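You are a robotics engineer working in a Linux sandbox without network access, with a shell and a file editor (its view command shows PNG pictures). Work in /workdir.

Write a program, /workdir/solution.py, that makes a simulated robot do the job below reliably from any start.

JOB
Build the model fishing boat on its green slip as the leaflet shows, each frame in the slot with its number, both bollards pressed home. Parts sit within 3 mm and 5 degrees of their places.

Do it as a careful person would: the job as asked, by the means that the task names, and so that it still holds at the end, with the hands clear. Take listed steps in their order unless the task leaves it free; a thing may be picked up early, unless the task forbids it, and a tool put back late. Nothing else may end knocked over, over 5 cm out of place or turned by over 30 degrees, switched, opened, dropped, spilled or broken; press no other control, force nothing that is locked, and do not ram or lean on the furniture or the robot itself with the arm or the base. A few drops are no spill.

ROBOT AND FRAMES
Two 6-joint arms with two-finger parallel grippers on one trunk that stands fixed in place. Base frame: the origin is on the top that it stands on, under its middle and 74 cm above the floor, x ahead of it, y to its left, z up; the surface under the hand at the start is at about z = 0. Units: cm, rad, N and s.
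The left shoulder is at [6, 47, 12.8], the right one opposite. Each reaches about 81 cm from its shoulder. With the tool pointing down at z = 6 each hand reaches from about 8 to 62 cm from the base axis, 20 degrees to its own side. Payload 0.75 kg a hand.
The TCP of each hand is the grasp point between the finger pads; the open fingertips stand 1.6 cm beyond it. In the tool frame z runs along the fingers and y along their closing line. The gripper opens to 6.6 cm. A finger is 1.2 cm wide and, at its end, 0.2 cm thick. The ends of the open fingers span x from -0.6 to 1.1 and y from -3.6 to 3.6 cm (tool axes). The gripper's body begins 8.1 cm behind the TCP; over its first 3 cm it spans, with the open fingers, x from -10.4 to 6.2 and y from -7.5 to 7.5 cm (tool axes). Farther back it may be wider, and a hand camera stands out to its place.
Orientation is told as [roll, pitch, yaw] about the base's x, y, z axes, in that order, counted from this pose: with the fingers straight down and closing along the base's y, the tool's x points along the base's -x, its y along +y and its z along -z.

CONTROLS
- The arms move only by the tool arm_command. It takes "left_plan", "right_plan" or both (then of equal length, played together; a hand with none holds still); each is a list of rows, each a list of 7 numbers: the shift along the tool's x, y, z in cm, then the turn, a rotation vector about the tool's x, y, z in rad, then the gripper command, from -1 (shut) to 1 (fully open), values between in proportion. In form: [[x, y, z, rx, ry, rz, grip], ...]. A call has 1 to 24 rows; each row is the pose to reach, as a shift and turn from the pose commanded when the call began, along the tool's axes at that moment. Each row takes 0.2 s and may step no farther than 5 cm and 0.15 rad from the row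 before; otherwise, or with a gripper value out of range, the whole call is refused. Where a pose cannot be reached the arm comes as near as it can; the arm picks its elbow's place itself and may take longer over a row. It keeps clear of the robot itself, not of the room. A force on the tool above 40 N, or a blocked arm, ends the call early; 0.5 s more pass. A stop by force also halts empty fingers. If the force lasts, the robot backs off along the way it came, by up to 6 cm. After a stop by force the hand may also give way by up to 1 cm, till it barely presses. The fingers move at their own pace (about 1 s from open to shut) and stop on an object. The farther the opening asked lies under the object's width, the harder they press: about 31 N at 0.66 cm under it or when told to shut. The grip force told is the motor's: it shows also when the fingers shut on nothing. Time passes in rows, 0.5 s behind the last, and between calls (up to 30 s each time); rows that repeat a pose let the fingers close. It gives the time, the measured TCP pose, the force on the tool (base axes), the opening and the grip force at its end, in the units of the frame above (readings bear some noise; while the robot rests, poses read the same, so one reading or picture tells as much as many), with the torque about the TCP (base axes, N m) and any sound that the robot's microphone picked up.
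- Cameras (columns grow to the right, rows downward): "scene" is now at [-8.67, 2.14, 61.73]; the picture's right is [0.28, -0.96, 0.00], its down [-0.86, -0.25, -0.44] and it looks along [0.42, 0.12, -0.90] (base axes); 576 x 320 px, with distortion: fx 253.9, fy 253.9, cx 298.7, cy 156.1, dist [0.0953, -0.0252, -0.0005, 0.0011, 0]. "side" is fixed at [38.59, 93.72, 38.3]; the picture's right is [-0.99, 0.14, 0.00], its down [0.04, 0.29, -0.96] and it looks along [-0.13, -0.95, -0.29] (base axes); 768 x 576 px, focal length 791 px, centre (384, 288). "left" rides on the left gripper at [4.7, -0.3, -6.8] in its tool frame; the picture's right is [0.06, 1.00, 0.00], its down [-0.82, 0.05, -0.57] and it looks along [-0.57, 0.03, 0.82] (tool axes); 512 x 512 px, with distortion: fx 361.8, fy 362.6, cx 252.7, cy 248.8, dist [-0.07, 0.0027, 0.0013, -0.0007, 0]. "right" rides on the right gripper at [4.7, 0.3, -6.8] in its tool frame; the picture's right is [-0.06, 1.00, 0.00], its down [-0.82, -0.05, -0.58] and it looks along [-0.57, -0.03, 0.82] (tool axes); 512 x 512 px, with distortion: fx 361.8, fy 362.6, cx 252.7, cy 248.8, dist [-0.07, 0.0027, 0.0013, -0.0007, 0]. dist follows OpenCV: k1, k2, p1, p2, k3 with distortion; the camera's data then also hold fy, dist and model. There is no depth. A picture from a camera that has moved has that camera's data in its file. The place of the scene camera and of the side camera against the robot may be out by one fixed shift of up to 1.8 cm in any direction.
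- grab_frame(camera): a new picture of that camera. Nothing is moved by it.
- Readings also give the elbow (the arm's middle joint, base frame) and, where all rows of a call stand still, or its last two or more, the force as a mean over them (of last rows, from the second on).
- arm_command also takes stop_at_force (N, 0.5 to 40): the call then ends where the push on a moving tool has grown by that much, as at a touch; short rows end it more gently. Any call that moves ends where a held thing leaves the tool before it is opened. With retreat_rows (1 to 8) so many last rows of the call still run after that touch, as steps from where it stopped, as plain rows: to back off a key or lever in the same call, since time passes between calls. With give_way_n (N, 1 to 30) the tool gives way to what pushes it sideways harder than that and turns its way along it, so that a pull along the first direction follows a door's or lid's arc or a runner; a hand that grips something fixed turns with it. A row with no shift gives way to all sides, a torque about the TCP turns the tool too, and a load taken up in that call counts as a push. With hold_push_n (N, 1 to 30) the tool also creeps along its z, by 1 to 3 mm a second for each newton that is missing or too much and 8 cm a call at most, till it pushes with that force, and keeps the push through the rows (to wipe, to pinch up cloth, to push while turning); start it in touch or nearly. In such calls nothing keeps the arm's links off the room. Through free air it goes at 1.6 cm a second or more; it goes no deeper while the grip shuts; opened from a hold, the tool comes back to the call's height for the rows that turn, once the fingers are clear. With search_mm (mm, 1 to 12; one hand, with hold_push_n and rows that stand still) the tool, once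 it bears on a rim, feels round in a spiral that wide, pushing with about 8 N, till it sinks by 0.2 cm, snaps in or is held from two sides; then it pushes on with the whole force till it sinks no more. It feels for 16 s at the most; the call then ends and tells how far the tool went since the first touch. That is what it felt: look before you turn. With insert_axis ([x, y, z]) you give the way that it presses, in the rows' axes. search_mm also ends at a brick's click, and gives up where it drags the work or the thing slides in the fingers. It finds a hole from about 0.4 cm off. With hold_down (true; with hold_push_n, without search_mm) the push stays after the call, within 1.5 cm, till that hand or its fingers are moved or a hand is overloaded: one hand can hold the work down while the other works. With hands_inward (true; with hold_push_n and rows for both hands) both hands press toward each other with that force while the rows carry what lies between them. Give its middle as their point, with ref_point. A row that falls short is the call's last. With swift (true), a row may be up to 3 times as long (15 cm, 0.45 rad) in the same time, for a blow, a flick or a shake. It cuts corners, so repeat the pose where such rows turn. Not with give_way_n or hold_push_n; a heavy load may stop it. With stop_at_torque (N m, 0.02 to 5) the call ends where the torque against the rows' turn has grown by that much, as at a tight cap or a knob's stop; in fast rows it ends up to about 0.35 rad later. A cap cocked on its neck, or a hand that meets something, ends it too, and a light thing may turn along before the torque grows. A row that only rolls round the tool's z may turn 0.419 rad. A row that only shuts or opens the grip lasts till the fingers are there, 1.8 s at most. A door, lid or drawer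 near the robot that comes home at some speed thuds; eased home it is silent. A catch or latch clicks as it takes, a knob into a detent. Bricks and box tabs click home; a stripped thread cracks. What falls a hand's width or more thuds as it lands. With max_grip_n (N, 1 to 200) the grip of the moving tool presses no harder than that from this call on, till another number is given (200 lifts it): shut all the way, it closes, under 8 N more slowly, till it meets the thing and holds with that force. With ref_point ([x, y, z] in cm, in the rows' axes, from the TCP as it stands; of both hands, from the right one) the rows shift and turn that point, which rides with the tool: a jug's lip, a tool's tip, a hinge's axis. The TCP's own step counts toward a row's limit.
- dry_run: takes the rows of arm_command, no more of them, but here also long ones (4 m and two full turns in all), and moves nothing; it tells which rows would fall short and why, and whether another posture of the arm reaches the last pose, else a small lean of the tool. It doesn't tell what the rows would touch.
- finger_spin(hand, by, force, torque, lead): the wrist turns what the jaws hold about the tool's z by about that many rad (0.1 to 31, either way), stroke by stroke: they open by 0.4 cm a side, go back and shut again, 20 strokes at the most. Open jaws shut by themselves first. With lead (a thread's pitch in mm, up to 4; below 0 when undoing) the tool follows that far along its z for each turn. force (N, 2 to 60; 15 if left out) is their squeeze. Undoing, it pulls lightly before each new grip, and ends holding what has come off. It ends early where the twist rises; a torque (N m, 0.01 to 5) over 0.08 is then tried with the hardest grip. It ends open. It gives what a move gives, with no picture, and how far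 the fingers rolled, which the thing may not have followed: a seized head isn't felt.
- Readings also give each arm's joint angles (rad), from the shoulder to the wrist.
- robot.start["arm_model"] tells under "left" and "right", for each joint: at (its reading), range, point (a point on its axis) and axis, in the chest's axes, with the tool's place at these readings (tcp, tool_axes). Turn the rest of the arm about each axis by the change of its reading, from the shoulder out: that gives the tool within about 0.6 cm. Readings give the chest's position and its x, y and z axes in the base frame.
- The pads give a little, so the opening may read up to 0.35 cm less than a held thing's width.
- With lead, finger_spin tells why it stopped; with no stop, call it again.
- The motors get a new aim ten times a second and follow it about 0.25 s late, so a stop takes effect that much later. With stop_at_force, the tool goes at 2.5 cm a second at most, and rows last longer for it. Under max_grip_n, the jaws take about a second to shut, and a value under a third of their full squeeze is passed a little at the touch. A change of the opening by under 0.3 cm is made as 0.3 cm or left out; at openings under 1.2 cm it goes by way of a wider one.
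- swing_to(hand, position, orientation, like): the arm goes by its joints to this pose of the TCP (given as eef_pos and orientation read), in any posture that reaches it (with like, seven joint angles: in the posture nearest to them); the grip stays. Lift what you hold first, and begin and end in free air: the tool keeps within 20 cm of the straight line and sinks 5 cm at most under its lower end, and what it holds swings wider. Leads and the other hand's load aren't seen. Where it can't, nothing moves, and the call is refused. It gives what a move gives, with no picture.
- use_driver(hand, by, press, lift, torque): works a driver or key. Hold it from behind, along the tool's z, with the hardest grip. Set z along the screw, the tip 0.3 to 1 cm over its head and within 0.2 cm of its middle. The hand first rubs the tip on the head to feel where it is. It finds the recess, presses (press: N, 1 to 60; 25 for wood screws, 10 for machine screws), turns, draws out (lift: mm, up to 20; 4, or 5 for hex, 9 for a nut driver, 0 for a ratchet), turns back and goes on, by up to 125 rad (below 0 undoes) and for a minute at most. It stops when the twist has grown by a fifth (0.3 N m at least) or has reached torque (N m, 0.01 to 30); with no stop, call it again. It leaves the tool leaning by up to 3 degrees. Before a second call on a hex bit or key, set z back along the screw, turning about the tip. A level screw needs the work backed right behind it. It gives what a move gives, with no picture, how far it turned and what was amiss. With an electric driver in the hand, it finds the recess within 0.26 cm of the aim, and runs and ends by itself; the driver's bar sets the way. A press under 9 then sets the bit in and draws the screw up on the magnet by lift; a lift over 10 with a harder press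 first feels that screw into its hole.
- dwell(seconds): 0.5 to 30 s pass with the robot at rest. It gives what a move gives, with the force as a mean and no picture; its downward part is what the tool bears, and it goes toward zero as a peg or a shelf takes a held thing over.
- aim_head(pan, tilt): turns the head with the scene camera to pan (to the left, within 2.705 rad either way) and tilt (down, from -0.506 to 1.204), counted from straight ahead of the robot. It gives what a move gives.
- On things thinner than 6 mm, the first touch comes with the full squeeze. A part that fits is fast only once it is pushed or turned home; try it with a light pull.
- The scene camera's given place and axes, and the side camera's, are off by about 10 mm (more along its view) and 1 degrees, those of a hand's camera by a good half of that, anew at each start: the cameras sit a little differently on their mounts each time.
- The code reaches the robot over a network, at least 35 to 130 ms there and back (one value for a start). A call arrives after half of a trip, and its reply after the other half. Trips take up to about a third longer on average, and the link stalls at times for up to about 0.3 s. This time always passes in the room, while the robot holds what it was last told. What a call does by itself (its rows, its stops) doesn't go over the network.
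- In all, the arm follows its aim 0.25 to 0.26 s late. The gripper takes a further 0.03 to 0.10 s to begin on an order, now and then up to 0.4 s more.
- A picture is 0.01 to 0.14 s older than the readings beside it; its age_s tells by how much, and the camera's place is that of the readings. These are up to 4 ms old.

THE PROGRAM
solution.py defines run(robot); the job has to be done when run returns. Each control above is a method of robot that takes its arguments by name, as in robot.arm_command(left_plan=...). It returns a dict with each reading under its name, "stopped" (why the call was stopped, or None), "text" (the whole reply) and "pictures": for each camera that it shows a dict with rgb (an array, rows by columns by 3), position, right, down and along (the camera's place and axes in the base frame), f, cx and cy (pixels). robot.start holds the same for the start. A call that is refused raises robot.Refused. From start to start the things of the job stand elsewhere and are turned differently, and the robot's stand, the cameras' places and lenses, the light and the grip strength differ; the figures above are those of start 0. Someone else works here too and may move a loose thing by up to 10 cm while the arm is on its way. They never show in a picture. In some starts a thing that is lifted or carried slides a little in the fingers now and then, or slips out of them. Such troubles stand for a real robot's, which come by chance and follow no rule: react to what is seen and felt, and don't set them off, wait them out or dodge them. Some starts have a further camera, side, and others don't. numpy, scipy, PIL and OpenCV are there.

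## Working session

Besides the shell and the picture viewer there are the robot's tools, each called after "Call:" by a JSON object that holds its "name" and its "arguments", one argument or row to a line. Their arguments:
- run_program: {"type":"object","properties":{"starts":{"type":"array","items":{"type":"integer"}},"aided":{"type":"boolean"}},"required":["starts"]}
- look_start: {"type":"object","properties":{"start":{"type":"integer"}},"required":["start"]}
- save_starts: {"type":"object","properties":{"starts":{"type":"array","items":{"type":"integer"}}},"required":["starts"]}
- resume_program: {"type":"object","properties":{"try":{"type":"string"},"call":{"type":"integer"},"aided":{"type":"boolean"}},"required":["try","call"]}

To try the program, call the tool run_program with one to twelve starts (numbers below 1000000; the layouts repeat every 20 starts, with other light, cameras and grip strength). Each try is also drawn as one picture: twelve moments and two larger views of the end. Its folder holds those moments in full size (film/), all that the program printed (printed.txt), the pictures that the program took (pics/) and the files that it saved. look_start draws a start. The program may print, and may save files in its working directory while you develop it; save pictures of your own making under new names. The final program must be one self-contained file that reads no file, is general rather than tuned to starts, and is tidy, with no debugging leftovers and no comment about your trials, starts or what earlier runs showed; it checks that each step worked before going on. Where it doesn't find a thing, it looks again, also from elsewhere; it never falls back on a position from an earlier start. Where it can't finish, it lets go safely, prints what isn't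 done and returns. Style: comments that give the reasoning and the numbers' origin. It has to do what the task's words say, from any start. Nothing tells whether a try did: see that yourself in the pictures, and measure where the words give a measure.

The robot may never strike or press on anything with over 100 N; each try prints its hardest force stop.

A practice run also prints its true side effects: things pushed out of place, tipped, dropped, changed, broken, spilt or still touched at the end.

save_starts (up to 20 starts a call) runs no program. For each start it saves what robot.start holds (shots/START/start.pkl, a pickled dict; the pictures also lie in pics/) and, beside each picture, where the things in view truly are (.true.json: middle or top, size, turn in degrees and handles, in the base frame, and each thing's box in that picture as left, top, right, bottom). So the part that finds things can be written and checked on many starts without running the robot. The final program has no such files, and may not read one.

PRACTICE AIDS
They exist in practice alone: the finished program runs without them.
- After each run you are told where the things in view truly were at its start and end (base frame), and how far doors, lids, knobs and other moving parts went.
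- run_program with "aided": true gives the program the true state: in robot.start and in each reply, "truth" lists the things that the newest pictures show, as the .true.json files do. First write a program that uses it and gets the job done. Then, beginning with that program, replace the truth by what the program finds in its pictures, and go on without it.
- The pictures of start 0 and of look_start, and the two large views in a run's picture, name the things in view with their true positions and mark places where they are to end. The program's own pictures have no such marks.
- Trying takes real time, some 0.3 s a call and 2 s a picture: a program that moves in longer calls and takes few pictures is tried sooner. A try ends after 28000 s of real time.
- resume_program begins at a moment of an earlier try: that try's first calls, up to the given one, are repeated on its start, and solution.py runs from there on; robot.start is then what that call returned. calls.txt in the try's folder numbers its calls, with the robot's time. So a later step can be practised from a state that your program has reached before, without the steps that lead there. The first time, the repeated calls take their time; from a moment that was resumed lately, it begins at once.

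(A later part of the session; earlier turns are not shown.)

```bash
cd /workdir && cat src/mesh.py && sed -n 1,131p src/kit.py
```

```text
from functools import lru_cache
import numpy as np
from kin import *

# ---- Shapes ----

# Each paint as a hand's camera shows it on a level face in ordinary light (red, green, blue).
COLOURS = dict(table=(148, 116, 80), board=(200, 170, 125), ply=(225, 182, 118), deck=(250, 225, 168),
               redwood=(200, 108, 72), slip=(128, 148, 120), block=(245, 195, 135), walnut=(110, 76, 56),
               white=(248, 235, 213), glass=(56, 56, 54), roof=(209, 76, 63), hatch=(88, 125, 96),
               ochre=(205, 146, 46), black=(62, 59, 55), spar=(190, 135, 80), robot=(30, 27, 25), unknown=(0, 0, 0),
               **{'dot 1': (135, 65, 140), 'dot 2': (55, 105, 175), 'dot 3': (65, 140, 60), 'dot 4': (225, 190, 40),
                  'dot 5': (235, 120, 30), 'dot 6': (200, 45, 30)})
PAINT = {name: i for i, name in enumerate(COLOURS)}
DARK = 12                        # added to colours before they are compared, so that the grain of black counts little
LOG_COLOUR = np.log(np.array(list(COLOURS.values()), float) + DARK)


def area(a, b, c):
    """Twice the signed area of a plane triangle."""
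    return (b[0] - a[0]) * (c[1] - a[1]) - (b[1] - a[1]) * (c[0] - a[0])


def ears(poly):
    """Cuts a polygon into triangles, by clipping its shortest ear again and again."""
    left = list(range(len(poly)))
    sense = np.sign(sum(area(poly[0], poly[i], poly[i + 1]) for i in range(1, len(poly) - 1)))
    out = []
    while len(left) > 3:
        best = None
        for k in range(len(left)):
            tri = [left[k - 1], left[k], left[(k + 1) % len(left)]]
            a, b, c = poly[tri]
            if sense * area(a, b, c) <= 1e-7:
                continue
            rest = poly[[i for i in left if i not in tri]].T
            inside = np.min([sense * area(a, b, rest), sense * area(b, c, rest), sense * area(c, a, rest)], 0) > -1e-7
            size = np.linalg.norm(a - c)
            if not inside.any() and (best is None or size < best[0]):
                best = size, k, tri
        if best is None:
            break
        out.append(best[2])
        del left[best[1]]
    return out + [left[:3]]


class Mesh:
    """Painted triangles: corners V, faces F, normals N and edges E. Faces that are not sure only hide others."""

    def __init__(self):
        self.V, self.F, self.paint, self.sure = np.zeros((0, 3)), [], [], []

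    def loft(self, loops, paint, tube=False, sure=True):
        """Adds the solid that spans these loops; its ends are capped, or joined to each other in a tube."""
        loops = np.array(loops, float)
        m, n = loops.shape[:2]
        paints = [paint] * m if isinstance(paint, str) else paint
        F, P = [], []
        for k in range(m if tube else m - 1):
            a, b = k * n, (k + 1) % m * n
            for i in range(n):
                j = (i + 1) % n
                F += [(a + i, a + j, b + j), (a + i, b + j, b + i)]
                P += [paints[k]] * 2
        for k in () if tube else (0, m - 1):
            flat = np.delete(loops[k], np.argmin(np.ptp(loops[k], axis=0)), axis=1)
            for t in ears(flat) if k == 0 or m > 1 else []:
                F.append(tuple(k * n + i for i in (t[::-1] if k == 0 else t)))
                P.append(paints[max(k - 1, 0)])
        V, F = loops.reshape(-1, 3), np.array(F)
        if np.linalg.det(V[F]).sum() < 0:
            F = F[:, ::-1]
        self.F += list(F + len(self.V))
        self.V = np.vstack([self.V, V])
        self.paint += [PAINT[p] for p in P]
        self.sure += [sure] * len(F)
        return self

    def prism(self, outline, axis, lo, hi, paint, **kw):
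        return self.loft([np.insert(np.array(outline, float), axis, h, axis=1) for h in (lo, hi)], paint, **kw)

    def box(self, x, y, dx, dy, lo, hi, paint, **kw):
        return self.prism(rect(dx, dy) + (x, y), 2, lo, hi, paint, **kw)

    def stack(self, x, y, levels, paint, **kw):
        """Adds an upright solid from pairs of an outline and its height."""
        return self.loft([np.insert(o + (x, y), 2, z, axis=1) for o, z in levels], paint, **kw)

    def lead_in(self, x, y, dx, dy, z, paint):
        """The taper under a box that guides it into its seat."""
        return self.stack(x, y, [(rect(dx - 0.3, dy - 0.3), z - 0.2), (rect(dx, dy), z)], paint)

    def turned(self, x, y, profile, paint, **kw):
        """Adds a round solid from pairs of a radius and its height."""
        return self.stack(x, y, [(circle(r), z) for r, z in profile], paint, **kw)

    def socket(self, x, y, outer, inner, lo, hi, paint):
        inside = 'black' if np.ptp(inner[:, 0]) < 1 and len(inner) > 4 else paint          # a narrow bore is dark
        return self.stack(x, y, [(outer, lo), (outer, hi), (inner, hi), (inner, lo)], [paint, paint, inside, paint], tube=True)

    def done(self):
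        """Finds the edges that may show in a picture: two corners and two faces for each."""
        self.F, self.paint, self.sure = np.array(self.F), np.array(self.paint), np.array(self.sure)
        a, b, c = self.V[self.F].transpose(1, 0, 2)
        N = np.cross(b - a, c - a)
        self.N = N / np.linalg.norm(N, axis=1, keepdims=True).clip(1e-9)
        beside = {}
        for f, tri in enumerate(self.F.tolist()):
            for k in range(3):
                beside.setdefault(tuple(sorted((tri[k], tri[k - 1]))), []).append(f)
        E = np.array([list(e) + f for e, f in beside.items() if len(f) == 2 and self.sure[f[0]]], int).reshape(-1, 4)
        flat = (self.N[E[:, 2]] * self.N[E[:, 3]]).sum(1)
        repainted = self.paint[E[:, 2]] != self.paint[E[:, 3]]
        keep = (flat < 0.9999) | repainted
        self.E, self.sharp = E[keep], ((flat < 0.6) | repainted)[keep]
        self.centre = (self.V.min(0) + self.V.max(0)) / 2
        self.radius = np.linalg.norm(self.V - self.centre, axis=1).max()
        return self


@lru_cache(maxsize=None)
def cloud(mesh, spacing):
    """Points about this far apart all over a mesh."""
    rows = []
    for corners in mesh.V[mesh.F]:
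        k = np.linalg.norm(corners - np.roll(corners, 1, 0), axis=1).argmax()
        a, b, c = corners[k - 1], corners[k], corners[k - 2]
        base = np.linalg.norm(b - a)
        for t in np.linspace(0, 1, int(np.linalg.norm(np.cross(b - a, c - a)) / base / spacing) + 2):
            s = np.linspace(0, 1, int(base * (1 - t) / spacing) + 2)[:, None]
            rows.append((a + (b - a) * s) * (1 - t) + c * t)
    P = np.concatenate(rows)
    return P[np.unique(np.round(P / spacing), axis=0, return_index=True)[1]]


SIDES = 16


def circle(r):
    """A polygon that is on average as wide as the circle."""
    a = np.arange(SIDES) * 2 * np.pi / SIDES
    return np.column_stack([np.cos(a), np.sin(a)]) * r * 1.01


def square(half):
    """A square with as many points as a circle, so that the two can be joined."""
    c = circle(1)
    return c / np.abs(c).max(1, keepdims=True) * half


def rect(dx, dy):
    return np.array([(1, 1), (-1, 1), (-1, -1), (1, -1)]) * (dx / 2, dy / 2)


def mirrored(half):
    return list(half) + [(-a, b) for a, b in half[::-1]]
from mesh import *

# ---- The kit ----
# All sizes were measured by fitting these shapes to hand-camera pictures of the kit (to about 0.02 cm).
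# Places are in the board's frame: origin on the table under the slip's middle, x toward the leaflet, y aft.
# A part's origin is the middle of its underside, with its axes as it sits in the finished boat.

BOARD_TOP, BLOCK_TOP, KEEL_HEIGHT, FRAME_HEIGHT, DECK_THICK = 0.9, 4.7, 5.8, 5.2, 0.4
FLATS = (((10.5, 0), (31.95, 83.95), BOARD_TOP), ((0, 0), (8.94, 35.92), 2.87))     # the board and the slip
TABS = ((-8.8, 2.0), (8.8, 3.0))                              # y and length
SLOT_Y = {n: -11.0 + 4.4 * (n - 1) for n in range(1, 7)}
RACK_ORDER = (1, 6, 4, 2, 5, 3)
NOTCH_X = 2.6
PAD_Y, SOCKET_Y = (-13.0, 14.0), {'tall mast': -9.2, 'short mast': 10.8}
PLINTH_Y, PEG_Y, COAMING_Y = 5.4, 0.2, -4.6
HOLDER_Y = {'tall mast': -22.5, 'short mast': -27.5, 'bollard 1': -32.5, 'bollard 2': -37.5}
MAST_LENGTH = {'tall mast': 12.5, 'short mast': 9.0}
# A frame's half width, and the power of the superellipse that its side follows from a flat foot up.
FRAME_SHAPE = {1: (2.69, 1.23), 2: (4.3, 1.7), 3: (5.1, 2.4), 4: (5.4, 3.2), 5: (4.9, 2.2), 6: (4.1, 1.5)}


def slip_mesh():
    """The green slip, which lies loose on the board, with the two blocks that take the keel's tabs."""
    middle, size, top = FLATS[1]
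    m = Mesh().box(*middle, *size, BOARD_TOP, top, 'slip')
    for y, length in TABS:
        m.socket(0, y, rect(2.2, length + 1.41), rect(0.54, length + 0.05), top, BLOCK_TOP, 'block')
    return m


def board_mesh():
    """The board with its racks and holders."""
    middle, size, top = FLATS[0]
    m = Mesh().box(*middle, *size, 0, top, 'board')
    for side in (-1, 1):
        for y, length in TABS:
            m.box(23.3 + side * 0.64, y, 0.69, length + 1, BOARD_TOP, 2.3, 'board')
        for k in range(6):
            m.box(-2.5 + 5.2 * k + side * 0.648, 33.5, 0.69, 4.39, BOARD_TOP, 2.3, 'board')
        for y in (20.8, 24.4):
            m.box(12.5 + side * 6.5, y, 0.8, 1.6, BOARD_TOP, 1.8, 'board')
        m.box(13.7, side * 8.5, 5.0, 0.8, BOARD_TOP, 1.8, 'board')
        m.box(11.5, -24.5 + side, 2.4, 0.78, BOARD_TOP, 1.5, 'board')
        m.box(20.5, -34.5 + side * 1.6, 3.2, 0.78, BOARD_TOP, 1.5, 'board')
    for name, y in HOLDER_Y.items():
        half, hole, top = (0.99, 0.445, 2.7) if name in MAST_LENGTH else (0.89, 0.34, 1.7)
        m.socket(2, y, square(half), circle(hole), BOARD_TOP, top, 'board')
    return m


def keel_mesh():
    top = KEEL_HEIGHT
    side = [(14, 0), (14, 3.2), (17, 4.6), (17, 6.95), (16.85, 7.15), (15.95, 7.15), (15.8, 6.95), (15.8, top)]
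    for y in sorted(SLOT_Y.values(), reverse=True):
        side += [(y + a, z) for a, z in mirrored([(0.41, top), (0.275, top - 0.2), (0.275, 3.2)])]
    side += [(-15.8, top), (-15.8, 6.95), (-15.95, 7.15), (-17.05, 7.15), (-17.2, 6.95), (-17.06, 6.0),
             (-16.37, 3.33), (-14.7, 0.87), (-12.2, 0)]
    for y, length in TABS:
        side += [(y - a, z) for a, z in mirrored([(length / 2, 0), (length / 2, -1.6)])]
    m = Mesh().prism(side, 0, -0.25, 0.25, 'ply').lead_in(0, 0.9, 0.5, 26.2, 0, 'ply')
    for y, length in TABS:
        m.lead_in(0, y, 0.5, length, -1.6, 'ply')
    for n, y in SLOT_Y.items():
        m.prism(circle(0.63) + (y, 1.8), 0, -0.26, 0.26, f'dot {n}')
    return m


def frame_mesh(n):
    width, power = FRAME_SHAPE[n]
    top, foot = FRAME_HEIGHT, 0.9
    half = [(0.26, 2.6), (0.26, 0.2), (0.4, 0)]
    half += [(foot + (width - foot) * (1 - (1 - z / top) ** power) ** (1 / power), z)
             for z in (0, 0.1, 0.4, 0.9, 1.6, 2.4, 3.3, 4.2, top)]
    if n > 1:
        half += [(NOTCH_X + a, z) for a, z in mirrored([(0.54, top), (0.43, top - 0.2), (0.43, 4.37)])]
    m = Mesh().prism(mirrored(half), 1, -0.25, 0.25, 'ply')
    return m.prism(circle(0.64) + (0, 3.9), 1, -0.26, 0.26, f'dot {n}')


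def deck_mesh():
    half = [(0.283, -15.77), (0.283, -16.8), (0.72, -16.8), (3.1, -11), (4.6, -6.6), (5.4, -2.2), (5.6, 2.2),
            (5.2, 6.6), (4.4, 11), (3.7, 14), (2.7, 16.8), (0.283, 16.8), (0.283, 15.77)]
    z = DECK_THICK
    m = Mesh().prism(mirrored(half), 2, 0, z, 'deck')
    for y in PAD_Y:
        m.socket(0, y, square(0.795), circle(0.31), z, 1.2, 'redwood')
    for y in SOCKET_Y.values():
        m.socket(0, y, circle(0.795), circle(0.4), z, 1.8, 'redwood')
    m.stack(0, PLINTH_Y, [(rect(4.12, 5.32), z), (rect(4.12, 5.32), 0.9), (rect(3.76, 4.96), 1.1)], 'redwood')
    m.turned(0, PEG_Y, [(0.485, z), (0.485, 1.5), (0.35, 1.7)], 'redwood')
    return m.socket(0, COAMING_Y, rect(3.99, 4.39), rect(3.2, 3.6), z, 1.7, 'redwood')


def wheelhouse_mesh():
    m = Mesh().socket(0, 0, rect(4.8, 6), rect(4.19, 5.39), 0, 4.2, 'white')
    for side in (-1, 1):
        for y in (-1.7, 0, 1.7):
            m.prism(rect(1.19, 1.09) + (y, 3.05), 0, side * 2.39, side * 2.41, 'glass')
        for x in (-1, 1):
            m.prism(rect(1.49, 1.09) + (x, 3.05), 1, side * 2.99, side * 3.01, 'glass')
    return m


def lid_mesh(plate, plug, paint):
    levels = [(rect(*plug) - 0.15 * np.sign(rect(1, 1)), 0), (rect(*plug), 0.2), (rect(*plug), 0.8)]
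    return Mesh().box(0, 0, *plate, 0.8, 1.2, paint).stack(0, 0, levels, 'spar')


def mast_mesh(length, tip):
    profile = [(0.27, 0), (0.39, 0.2), (0.39, 0.6 * length), (0.305, length - 1.58), (0.27, length - 0.1), (0.19, length)]
    return Mesh().turned(0, 0, profile, ['spar', 'spar', 'spar', tip, tip])


def finger_mesh(side):
    """A finger in the tool's frame with the gripper shut; each section is z, then x and y of its corners."""
    sections = [(1.6, -0.21, 0.78, 0.78, 0, 0.13), (-2.47, -1.7, 1.72, 1.59, 0.404, 1.94),
                (-3.46, -2.08, 2.2, 1.95, 0.513, 2.24), (-4.7, -2.55, 2.66, 2.71, 0.639, 2.32),
                (-5.4, -1.61, 1.83, 1.83, 0.6, 2.33), (-7.0, -1.61, 1.83, 1.83, 0.6, 2.33)]
    m = Mesh().loft([[(back, side * inner, z), (front, side * inner, z), (corner, side * outer, z),
                      (back, side * outer, z)] for z, back, front, corner, inner, outer in sections], 'robot')
    return m.box(0.1, side * 3.0, 3.8, 2.4, -7.0, -4.4, 'unknown', sure=False)


# The rest of an arm as boxes: the link that carries each (6 is the tool), its middle, size and pitch.
ARM_BOXES = [(6, (0.1, 0, -8.2), (4.6, 14.2, 3.0), 0), (6, (-0.4, 0, -12.8), (5.0, 4.4, 6.4), 0),
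             (6, (5.2, 0, -7.8), (1.6, 1.6, 1.6), -0.6), (6, (-7.7, 0, -11.4), (4.8, 4.8, 3.0), 0.44),
             (6, (-4.2, 0, -12.4), (3.4, 2.4, 2.4), 0), (4, (0.3, 0, 2.2), (6.6, 5.4, 8.0), 0),
             (3, (0, 0, -5.0), (4.4, 6.0, 12.0), 0), (2, (0, 0, 9.0), (5.0, 7.0, 24.0), 0),
             (1, (0, 0, 15.0), (8.0, 9.0, 32.0), 0)]
```

```bash
cd /workdir && cat src/sight.py src/find.py
```

```text
import cv2
from mesh import *

# ---- Comparing shapes with pictures ----
# Colours are compared by their logarithms, so that a step across an edge is the same in any light.

THIRD = np.full(3, 1 / 3, np.float32)


class Picture:
    """A camera's picture with its lens, and the camera's pose as the robot tells it."""

    def __init__(self, data):
        self.rgb = data['rgb']
        self.soft = cv2.GaussianBlur(self.rgb.astype(np.float32), (0, 0), 0.7)
        self.logs = {}
        self.f = np.array([data['f'], data.get('fy', data['f'])])
        self.c = np.array([data['cx'], data['cy']])
        self.dist = np.array(data.get('dist', np.zeros(5)), float)
        self.size = np.array(self.rgb.shape[1::-1])
        self.told = pose(data['position'], Rot.from_matrix(
            np.column_stack([data['right'], data['down'], data['along']])).as_matrix())
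        self.span = np.abs(self.rays(np.array([[0, 0], self.size]))[:, :2]).max(0)

    def project(self, Q):
        """The pixels of points in the camera's frame, by OpenCV's lens model."""
        depth = Q[..., 2].clip(1e-3)
        x, y = Q[..., 0] / depth, Q[..., 1] / depth
        k1, k2, p1, p2, k3 = self.dist.tolist()
        r2 = (x * x + y * y).clip(max=3)
        s = 1 + r2 * (k1 + r2 * (k2 + r2 * k3))
        return np.stack([x * s + 2 * p1 * x * y + p2 * (r2 + 2 * x * x),
                         y * s + 2 * p2 * x * y + p1 * (r2 + 2 * y * y)], -1) * self.f + self.c

    def blurred(self, scale):
        """The log colours, blurred to about this many pixels."""
        if scale not in self.logs:
            self.logs[scale] = np.log(cv2.GaussianBlur(self.soft, (0, 0), 0.45 * scale) + DARK)
        return self.logs[scale]

    def rays(self, uv):
        """The points at depth 1 that these pixels show."""
        flat = (np.asarray(uv, float).reshape(-1, 1, 2) - self.c) / self.f
        return np.insert(cv2.undistortPoints(flat, np.eye(3), self.dist)[:, 0], 2, 1, axis=1)


class View:
    """Bodies (a name, a mesh and a pose each) as one camera sees them: the faces turned to it, and the edges."""

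    def __init__(self, picture, camera, bodies):
        self.picture, self.camera = picture, camera
        to_camera = inv(camera)
        self.names, tris, paints, ups, owners, edges, owner = [], [], [], [], [], [], []
        self.walls = np.array([[1, 0, picture.span[0]], [-1, 0, picture.span[0]],
                               [0, 1, picture.span[1]], [0, -1, picture.span[1]]])
        self.walls /= np.linalg.norm(self.walls, axis=1, keepdims=True)
        for name, mesh, T in bodies:
            C = to_camera @ T
            if (self.walls @ apply(C, mesh.centre)).min() < -mesh.radius:
                continue
            V = apply(C, mesh.V)
            front = ((mesh.N @ C[:3, :3].T) * V[mesh.F[:, 0]]).sum(1) < 0
            a, b = front[mesh.E[:, 2]], front[mesh.E[:, 3]]
            E = mesh.E[(a != b) | (a & b & mesh.sharp), :2]
            tris.append(V[mesh.F[front]])
            paints.append(mesh.paint[front])
            ups.append(mesh.N[front] @ T[2, :3])
            owners.append(np.full(front.sum(), len(self.names)))
            edges.append(V[E])
            owner.append(np.full(len(E), len(self.names)))
            self.names.append(name)
        tris = np.concatenate(tris)
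        keep = (tris @ self.walls.T).max(1).min(1) > 0
        self.tris, self.paint, self.up, self.tri_owner = tris[keep], *(np.concatenate(x)[keep] for x in (paints, ups, owners))
        self.edges, self.edge_owner = np.concatenate(edges), np.concatenate(owner)
        a, b, c = self.tris.transpose(1, 0, 2)
        self.sides = np.stack([np.cross(b, a), np.cross(c, b), np.cross(a, c)], 1)
        self.volume = (self.sides[:, 0] * c).sum(1)
        flat = self.tris[..., :2] / self.tris[..., 2:].clip(1e-3)
        self.lo, self.hi = flat.min(1).astype(np.float32), flat.max(1).astype(np.float32)

    def cast(self, rays, shifts=(0,), margin=0.0):
        """Depth and face of the first hit of each ray, for each of a few small shifts of the rays."""
        x, y = rays[:, :1].astype(np.float32), rays[:, 1:2].astype(np.float32)
        lo, hi = self.lo - np.float32(margin), self.hi + np.float32(margin)
        i, f = np.nonzero((x > lo[:, 0]) & (x < hi[:, 0]) & (y > lo[:, 1]) & (y < hi[:, 1]))
        out = []
        for shift in shifts:
            w = np.einsum('nij,nj->ni', self.sides[f], (rays + shift)[i])
            hit = w.min(1) >= 0
            z = self.volume[f[hit]] / w[hit].sum(1).clip(1e-12)
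            order = np.argsort(-z)
            depth, face = np.full(len(rays), 1e3), np.full(len(rays), -1)
            depth[i[hit][order]], face[i[hit][order]] = z[order], f[hit][order]
            out.append((depth, face))
        return out

    def shade(self, face):
        """The log colours of faces; the light comes mostly from above."""
        return LOG_COLOUR[self.paint[face]] + np.log(0.5 + 0.5 * self.up[face].clip(-0.4, 1))[:, None]

    def sample_of(self, owners, gap):
        """At most some 300 samples of these bodies."""
        S = self.sample(4, gap, owners)
        return pick(S, slice(None, None, len(S['P']) // 300 + 1))

    def sample(self, spacing, gap=2.0, owners=None):
        """Points on the visible edges, about spacing pixels apart, as a table with one row for each.

        It tells the point (P), its pixel (uv), the edge's normal there, the step in colour to expect between gap
        pixels on either side, its body (owner), and how far the edge moves for a motion of that body (twist)."""
        pic = self.picture
        A, B = self.edges[:, 0], self.edges[:, 1]
        da, db = A @ self.walls.T - 0.02, B @ self.walls.T - 0.02
        cut = da / np.where(da == db, 1, da - db)
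        t0, t1 = np.where(da < 0, cut, 0).max(1), np.where(db < 0, cut, 1).min(1)
        wanted = True if owners is None else np.isin(self.edge_owner, owners)
        e = np.flatnonzero(wanted & (t1 > t0) & ~((da < 0) & (db < 0)).any(1))
        A, B, t0, t1 = A[e], B[e], t0[e], t1[e]
        P0, P1 = A + (B - A) * t0[:, None], A + (B - A) * t1[:, None]
        length = np.linalg.norm(P0[:, :2] / P0[:, 2:] - P1[:, :2] / P1[:, 2:], axis=1) * pic.f[0]
        count = np.diff(np.round(np.r_[0, np.cumsum(length / spacing)])).astype(int)
        k = np.repeat(np.arange(len(e)), count)
        s = (np.arange(len(k)) - (np.cumsum(count) - count)[k] + 0.5) / count[k]
        s = s * P0[k, 2] / (s * P0[k, 2] + (1 - s) * P1[k, 2])
        t = t0[k] + (t1 - t0)[k] * s
        along = (B - A)[k]
        Q = A[k] + along * t[:, None]
        uv = pic.project(Q)
        ok = (uv > 4).all(1) & (uv < pic.size - 5).all(1) & (Q[:, 2] > 1.5)
        k, along, Q, uv = k[ok], along[ok], Q[ok], uv[ok]
        motion = np.stack([pic.project(Q + 1e-3 * axis) - uv for axis in np.eye(3)], 2) * 1e3
        normal = np.einsum('nij,nj->ni', motion, along)[:, ::-1] * (1, -1)
        normal /= np.linalg.norm(normal, axis=1, keepdims=True).clip(1e-9)
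        step = np.insert(normal * gap / pic.f, 2, 0, axis=1)
        (depth, _), (z0, f0), (z1, f1) = self.cast(Q / Q[:, 2:], (0, -step, step), 1.25 * gap / pic.f[0])
        owner = self.edge_owner[e[k]]
        hidden = depth < Q[:, 2] - 0.04
        for z, f in ((z0, f0), (z1, f1)):
            hidden |= (z < Q[:, 2] - 0.6) & (self.tri_owner[f] != owner)
        unknown = (f0 < 0) | (f1 < 0) | (self.paint[f0] == PAINT['unknown']) | (self.paint[f1] == PAINT['unknown'])
        expect = np.where(unknown[:, None], 0, self.shade(f1) - self.shade(f0))
        blank = ~unknown & (np.abs(expect).max(1) < 0.03) & (np.abs(z1 - z0) < 0.4) & (np.abs(self.up[f0]) > 0.9)
        # Between two dark things, gloss decides which looks lighter.
        dark = np.r_[np.isin(self.paint, (PAINT['robot'], PAINT['black'])), False]
        blank |= dark[f0] & dark[f1]
        ok = ~hidden & ~blank
        pull = np.einsum('nij,ni->nj', motion, normal) @ self.camera[:3, :3].T
        P = apply(self.camera, Q)
        return dict(uv=uv[ok], normal=normal[ok], expect=expect[ok], owner=owner[ok], P=P[ok], unknown=unknown[ok],
                    twist=np.hstack([pull, np.cross(P, pull)])[ok])


def likeness(step, expect, unknown):
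    """How well a step in log colour across an edge agrees with the step that the model expects."""
    light, want_light = step @ THIRD, expect @ THIRD
    tint, want_tint = step - light[..., None], expect - want_light[..., None]
    tinted = np.linalg.norm(want_tint, axis=-1)
    by_tint = np.einsum('...c,...c', tint, 2.0 * want_tint / tinted.clip(0.2)[..., None])
    by_tint = np.where(unknown, np.sqrt(np.einsum('...c,...c', tint, tint)), by_tint)
    trust = ((np.abs(want_light) - 0.1) / 0.4).clip(0, 1)
    by_light = np.maximum(light * (np.sign(want_light) * (0.7 + 0.3 * trust)), np.abs(light) * (0.7 * (1 - trust)))
    return (by_tint + by_light * (1 - 0.6 * (tinted / 0.4).clip(0, 1))).clip(0)


def agreement(picture, camera, S, twists, scale):
    """Share of the sampled edges that the picture shows, for each of many motions of the samples."""
    centre = S['P'].mean(0)
    turn = Rot.from_rotvec(twists[:, 3:]).as_matrix()
    shift = centre + twists[:, :3] + np.cross(twists[:, 3:], centre) - camera[:3, 3]
    Q = (S['P'] - centre) @ (turn.transpose(0, 2, 1) @ camera[:3, :3]) + (shift @ camera[:3, :3])[:, None]
    uv = picture.project(Q.astype(np.float32)).astype(np.float32)
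    across = (S['normal'] * scale).astype(np.float32)
    a, b = (cv2.remap(picture.blurred(scale), uv + k * across, None, cv2.INTER_LINEAR, borderMode=cv2.BORDER_REPLICATE)
            for k in (-1, 1))
    expect = S['expect'].astype(np.float32)
    s = likeness(b - a, expect, S['unknown'])
    full = 0.1 + 0.3 * np.linalg.norm(expect, axis=1)
    return (s / (s + full)) @ full / full.sum()


def search(picture, camera, samples, spread, rng, count=600):
    """The motion spread @ u (u about standard normal) that lays the samples best on the picture's edges.

    samples(scale) gives the edge samples for a blur of that many pixels; the blur shrinks with the swarm."""
    S = samples(2)
    if len(S['P']) < 6:
        return np.zeros(spread.shape[1])
    pixels = np.linalg.svd(S['twist'] @ spread / np.sqrt(len(S['P'])), full_matrices=False)
    size, ways = pixels[1], pixels[2]
    swarm = rng.standard_normal((2 * count, len(size))) * 1.3
    swarm[0] = 0
    for scale in (8, 6, 4, 3, 2, 1.5):
        if scale > max(size[0], 2):
            continue
        S = max(samples(scale), S, key=lambda one: len(one['P']) >= 6)
        score = agreement(picture, camera, S, swarm @ ways @ spread.T, scale) - 0.002 * (swarm ** 2).sum(1)
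        best = swarm[np.argsort(-score)[:count // 20]]
        swarm = np.repeat(best, 20, axis=0)
        jitter = rng.standard_normal(swarm.shape) * np.minimum(0.4 * scale / size.clip(1e-6), 0.5)
        jitter[::20] = 0
        swarm += jitter
    return best[0] @ ways


def pick(S, keep):
    """Some rows of a table of samples."""
    return {key: value[keep] for key, value in S.items()}


def edge_profiles(picture, S, reach):
    """How much the picture looks like each sample's edge at each offset along its normal."""
    d = np.arange(-reach - 2, reach + 3, dtype=np.float32)
    n = S['normal'].astype(np.float32)
    line = S['uv'].astype(np.float32)[:, None] + n[:, None] * d[:, None]
    side = (n[:, ::-1] * np.float32((1.5, -1.5)))[:, None]
    I = sum(cv2.remap(picture.soft, line + k * side, None, cv2.INTER_LINEAR, borderMode=cv2.BORDER_REPLICATE)
            for k in (-1, 0, 1)) / 3
    level = (I[:, 4:] + I[:, :-4]) / 2 + DARK
    G = (I[:, 3:-1] - I[:, 1:-3]) / level
    strength = likeness(G, S['expect'][:, None], S['unknown'][:, None])
    raw = strength * level.mean(2)
    mid, before, after = raw[:, 1:-1], raw[:, :-2], raw[:, 2:]
    peak = (mid > before) & (mid >= after)
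    where = d[3:-3] + 0.5 * (before - after) / np.minimum(before + after - 2 * mid, -1e-6) * peak
    s = strength[:, 1:-1]
    return where, np.where(peak, s * s / (s * s + 0.08 ** 2), 0)


def match(where, score, offset, width):
    """The likeliest edge near each predicted offset, and its weight."""
    fit = score * np.exp(-0.5 * ((where - offset[:, None]) / np.reshape(width, (-1, 1))) ** 2)
    k = fit.argmax(1)
    rows = np.arange(len(k))
    best = fit[rows, k]
    return where[rows, k], best * best / (fit.sum(1) + 1e-6)
from belief import *

# ---- Finding parts that may lie anywhere ----

CELL, SPAN, WAYS = 0.2, 24, 16        # the ground's grid (cm), its half width, and the number of edge directions
LEVEL = 0.5                           # edges are taken to lie at a multiple of this height
PLACES = np.stack(np.meshgrid(np.arange(-20, 40, 2.0), np.arange(-62, 63, 2.0), [0.5]), -1).reshape(-1, 3)
SHADE = np.float32([0.925, 0.985, 1.09])      # in the shade, blue falls off more than red
QUARTER = pose(R=rot(EZ * np.pi / 2))


def kind(name):
    return name.rstrip(' 123456').split()[-1]


def is_round(name):
    return kind(name) in ('funnel', 'bollard', 'mast')


def floor(xy):
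    """The height of the ground at these places: the table's, the board's or the slip's."""
    height = np.zeros(xy.shape[:-1])
    for middle, size, top in FLATS:
        height[(np.abs(xy - middle) < np.array(size) / 2).all(-1)] = top
    return height


def grounded(mesh, up):
    """The pose of a mesh that touches the ground at the origin with this direction of its own pointing up."""
    R = axes(up, EX if abs(up[1]) > 0.7 else EY).T
    return pose(-np.r_[(R @ mesh.centre)[:2], (mesh.V @ R[2]).min()], R)


def resting(name):
    """The poses in which a part can lie on level ground at the origin, but for a turn about the vertical."""
    ups = dict(keel=(EX, -EX), frame=(EY,), stringer=(EZ,), deck=(EZ, -EZ), wheelhouse=(EZ, -EZ, EX, EY), hatch=(EZ, -EZ),
               roof=(EZ, -EZ), funnel=(EZ, -EZ, EX), bollard=((1, 0, 0.1), -EZ), mast=(EX,))[kind(name)]
    return [grounded(MESHES[name], up) for up in ups]


def like_paint(logs, paint):
    """How much (0 to 1) log colours look like a paint in more or less light.

    Tints hold to about 0.04, except that gloss washes a strong colour out toward the lamp's white."""
    own = LOG_COLOUR[paint] - LOG_COLOUR[PAINT['white']]
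    own = (own - (own @ THIRD)[..., None]).astype(np.float32)
    d = logs - LOG_COLOUR[paint].astype(np.float32)
    light = d @ THIRD
    tint = d - light[..., None] * SHADE
    tint = tint - own * ((tint * own).sum(-1) / ((own * own).sum(-1) + 0.1)).clip(-0.3, 0.1)[..., None]
    return np.exp(-0.5 * ((tint * tint).sum(-1) / 0.08 ** 2 + (light / np.where(light > 0, 0.5, 1.2)) ** 2))


def faces(view):
    """The face that every fourth pixel of a view shows, or -1."""
    pixels = np.stack(np.meshgrid(*(np.arange(2, n, 4) for n in view.picture.size)), -1)
    return view.cast(view.picture.rays(pixels))[0][1].reshape(pixels.shape[:2])


class Colours:
    """A picture's log colours as they would be in standard light, taken from the board and the table in it."""

    def __init__(self, picture, view):
        face = faces(view)
        ground = [k for k, name in enumerate(view.names) if name in ('table', 'board', 'slip')]
        bare = np.isin(view.tri_owner[face], ground) & (face >= 0)
        level = bare & (view.up[face] > 0.9)
        excess = (picture.blurred(1)[2::4, 2::4] - LOG_COLOUR[view.paint[face]])[level]
        self.logs = picture.blurred(1) - np.float32(np.median(excess, 0) if len(excess) > 200 else -0.15)
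        self.bare = cv2.resize(cv2.erode(np.uint8(bare), np.ones((2, 2))), picture.size.tolist())

    def share(self, view, name):
        """How much the pixels that should show a part have its colours."""
        k = view.names.index(name)
        corners = view.picture.project(view.tris[view.tri_owner == k].reshape(-1, 3)).clip(0, view.picture.size - 1)
        pixels = np.stack(np.meshgrid(*np.linspace(corners.min(0), corners.max(0), 40).T), -1).astype(np.float32)
        face = view.cast(view.picture.rays(pixels))[0][1].reshape(40, 40)
        mine = (view.tri_owner[face] == k) & (face >= 0)
        logs = cv2.remap(self.logs, pixels, None, cv2.INTER_LINEAR)
        return like_paint(logs[mine], view.paint[face[mine]]).mean() if mine.any() else 0


class Ground:
    """A picture laid flat on the ground, in which parts are sought by their colours and their outlines from above."""

    def __init__(self, belief, picture, hand):
        self.belief, self.picture, self.hand = belief, picture, hand
        self.camera = camera = belief.camera(hand)
        sight = camera[:3, :3] @ (0, -0.15, 1)
        centre = camera[:3, 3] - sight * camera[2, 3] / min(sight[2], -0.5)
        self.xy = centre[:2] + np.stack(np.meshgrid(*[np.arange(-SPAN, SPAN, CELL)] * 2, indexing='ij'), -1)
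        self.floor = floor(self.xy)
        self.colours = Colours(picture, View(picture, camera, belief.bodies(hand)))
        self.flats, self.maps = {}, {}

    def flat(self, level):
        """The colours that the cells have if they lie this high above the ground, their slopes, and which are in sight."""
        if level not in self.flats:
            Q = apply(inv(self.camera), np.dstack([self.xy, self.floor + level * LEVEL]))
            uv = self.picture.project(Q).astype(np.float32)
            logs = cv2.remap(self.colours.logs, uv, None, cv2.INTER_LINEAR)
            seen = cv2.erode(cv2.remap(self.colours.bare, uv, None, cv2.INTER_NEAREST), np.ones((3, 3))) > 0
            seen &= ((self.xy > PLACES[0, :2]) & (self.xy < PLACES[-1, :2])).all(-1)
            self.flats[level] = logs, 3 * np.array(np.gradient(cv2.GaussianBlur(logs, (0, 0), 0.8), axis=(0, 1))), seen
        return self.flats[level]

    def edges(self, level, way, expect):
        """How much each cell looks like an edge at this height, facing this way, with this step in colour."""
        if (level, way, expect) not in self.maps:
            _, (dx, dy), seen = self.flat(level)
            c, s = np.float32([np.cos(way * 2 * np.pi / WAYS), np.sin(way * 2 * np.pi / WAYS)])
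            want = np.float32(expect)
            across, along = likeness(c * dx + s * dy, want, False), np.abs((c * dy - s * dx) @ THIRD)
            score = (across / (across + along + 0.1 + 0.4 * np.linalg.norm(want))).astype(np.float32)
            self.maps[level, way, expect] = np.where(seen, score, np.float32(0.1))
        return self.maps[level, way, expect]

    def patches(self, level, paints):
        """How much more each cell looks like one of these paints than like bare wood."""
        if (level, paints) not in self.maps:
            logs, _, seen = self.flat(level)
            mine, wood = (np.max([like_paint(logs, p) for p in ps], 0) for ps in (paints, (PAINT['table'], PAINT['board'])))
            self.maps[level, paints] = np.where(seen, mine / (mine + wood + 0.1), 0.1).astype(np.float32)
        return self.maps[level, paints]

    def outline(self, name, rest):
        """Points on a resting part's edges as seen from straight above, their directions and steps in colour."""
        mesh = MESHES[name]
        view = View(self.picture, pose((0, 0, 20 + 2 * mesh.radius), rot(EX * np.pi)),
                    [(name, mesh, rest), ('ground', box_mesh((200, 200, 1), 'board'), pose((0, 0, -0.5)))])
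        S = view.sample(2, owners=[0])
        contrast = np.linalg.norm(S['expect'], axis=1)
        S = pick(S, contrast > min(0.4 * contrast.max(), 0.1))
        S = pick(S, slice(None, None, len(S['P']) // 50 + 1))
        # An edge is the same from either side, so all are taken from light to dark.
        sense = np.where(S['expect'].sum(1) > 0, -1, 1)[:, None]
        normal = S['normal'] * sense
        return S['P'], np.arctan2(-normal[:, 1], normal[:, 0]), list(map(tuple, (S['expect'] * sense * 4).round() / 4))

    def mean(self, points, maps):
        """For each cell, the mean of the maps at these offsets from it."""
        n, pad = len(self.xy), int(np.abs(points[:, :2]).max() / CELL) + 2
        total = np.zeros((n + 2 * pad, n + 2 * pad), np.float32)
        for (i, j), one in zip(pad - np.round(points[:, :2] / CELL).astype(int), maps):
            total[i:i + n, j:j + n] += one
        return total[pad:-pad, pad:-pad] / len(points)

    def guesses(self, name):
        """The poses at which a part fits best, best first, each with its score."""
        found, mesh = [], MESHES[name]
        # Points inside a part show one of its paints from whichever side it is seen.
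        inside = cloud(mesh, 0.3)
        inside = 0.85 * inside[::len(inside) // 30 + 1] + 0.15 * mesh.centre
        for rest in resting(name):
            P, facing, expect = self.outline(name, rest)
            body = apply(rest, inside)
            paints = tuple(np.unique(mesh.paint[mesh.N @ rest[2, :3] > (0.9 if name in ('roof', 'hatch') else -1)]))
            patches = [self.patches(level, paints) for level in np.round(body[:, 2] / LEVEL).astype(int)]
            upright = abs(rest[2, 2]) > 0.9
            whole = 0.01 if upright and is_round(name) else np.pi if upright and name not in ('keel', 'deck') else 2 * np.pi
            levels = np.round(P[:, 2] / LEVEL).astype(int)
            best, turn = np.zeros(self.floor.shape), np.zeros(self.floor.shape)
            for yaw in np.arange(0, whole, min(1.5 * CELL / np.linalg.norm(P[:, :2], axis=1).max(), 0.2)):
                R = rot(EZ * yaw)
                ways = np.round((facing + yaw) * WAYS / (2 * np.pi)).astype(int) % WAYS
                score = self.mean(P @ R.T, map(self.edges, levels, ways, expect)) * self.mean(body @ R.T, patches)
                turn[score > best] = yaw
                best = np.maximum(best, score)
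            for _ in range(3):
                i, j = np.unravel_index(best.argmax(), best.shape)
                found.append((best[i, j], pose((*self.xy[i, j], self.floor[i, j]), rot(EZ * turn[i, j])) @ rest))
                best[max(i - 6, 0):i + 7, max(j - 6, 0):j + 7] = 0
        self.maps = {}
        return sorted(found, key=lambda guess: -guess[0])

    def find(self, name, hints=()):
        """Places where the part seems to be, best first: the merit (0 to 1) and the pose of each.

        The best guesses and the hints are fitted to the picture, and judged by their edges and their colours."""
        guesses, fitted, found = self.guesses(name), [], []
        tries = [(T, 0.3) for score, T in guesses[:5] if score > max(0.07, 0.5 * guesses[0][0])]
        tries += list(hints)
        if name in ('hatch', 'roof', 'wheelhouse'):
            tries += [(T @ QUARTER, shift) for T, shift in tries[:1] + list(hints) if abs(T[2, 2]) > 0.7]
        for T, shift in tries:
            twin = self.belief.copy()
            twin.place(name, T, (shift, shift, 0.3), (0.12, 0.12, 0.12))
            share, count = twin.fit(self.picture, self.hand).get(name, (0, 0))
            if count >= 8:
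                merit = share * self.colours.share(twin.view(self.picture, self.hand), name)
                fitted.append((merit, twin.pose(name), twin.middle(name)))
                debug('     ', name, 'edge %.2f/%d merit %.2f' % (share, count, merit), T[2, :3].round(1), twin.middle(name).round(1))
        for merit, T, middle in sorted(fitted, key=lambda one: -one[0]):
            if all(np.linalg.norm(middle - apply(known, MESHES[name].centre)) > 1.2 or T[:3, 2] @ known[:3, 2] < 0.75
                   for _, known in found):
                found.append((merit, T))
        return found
```

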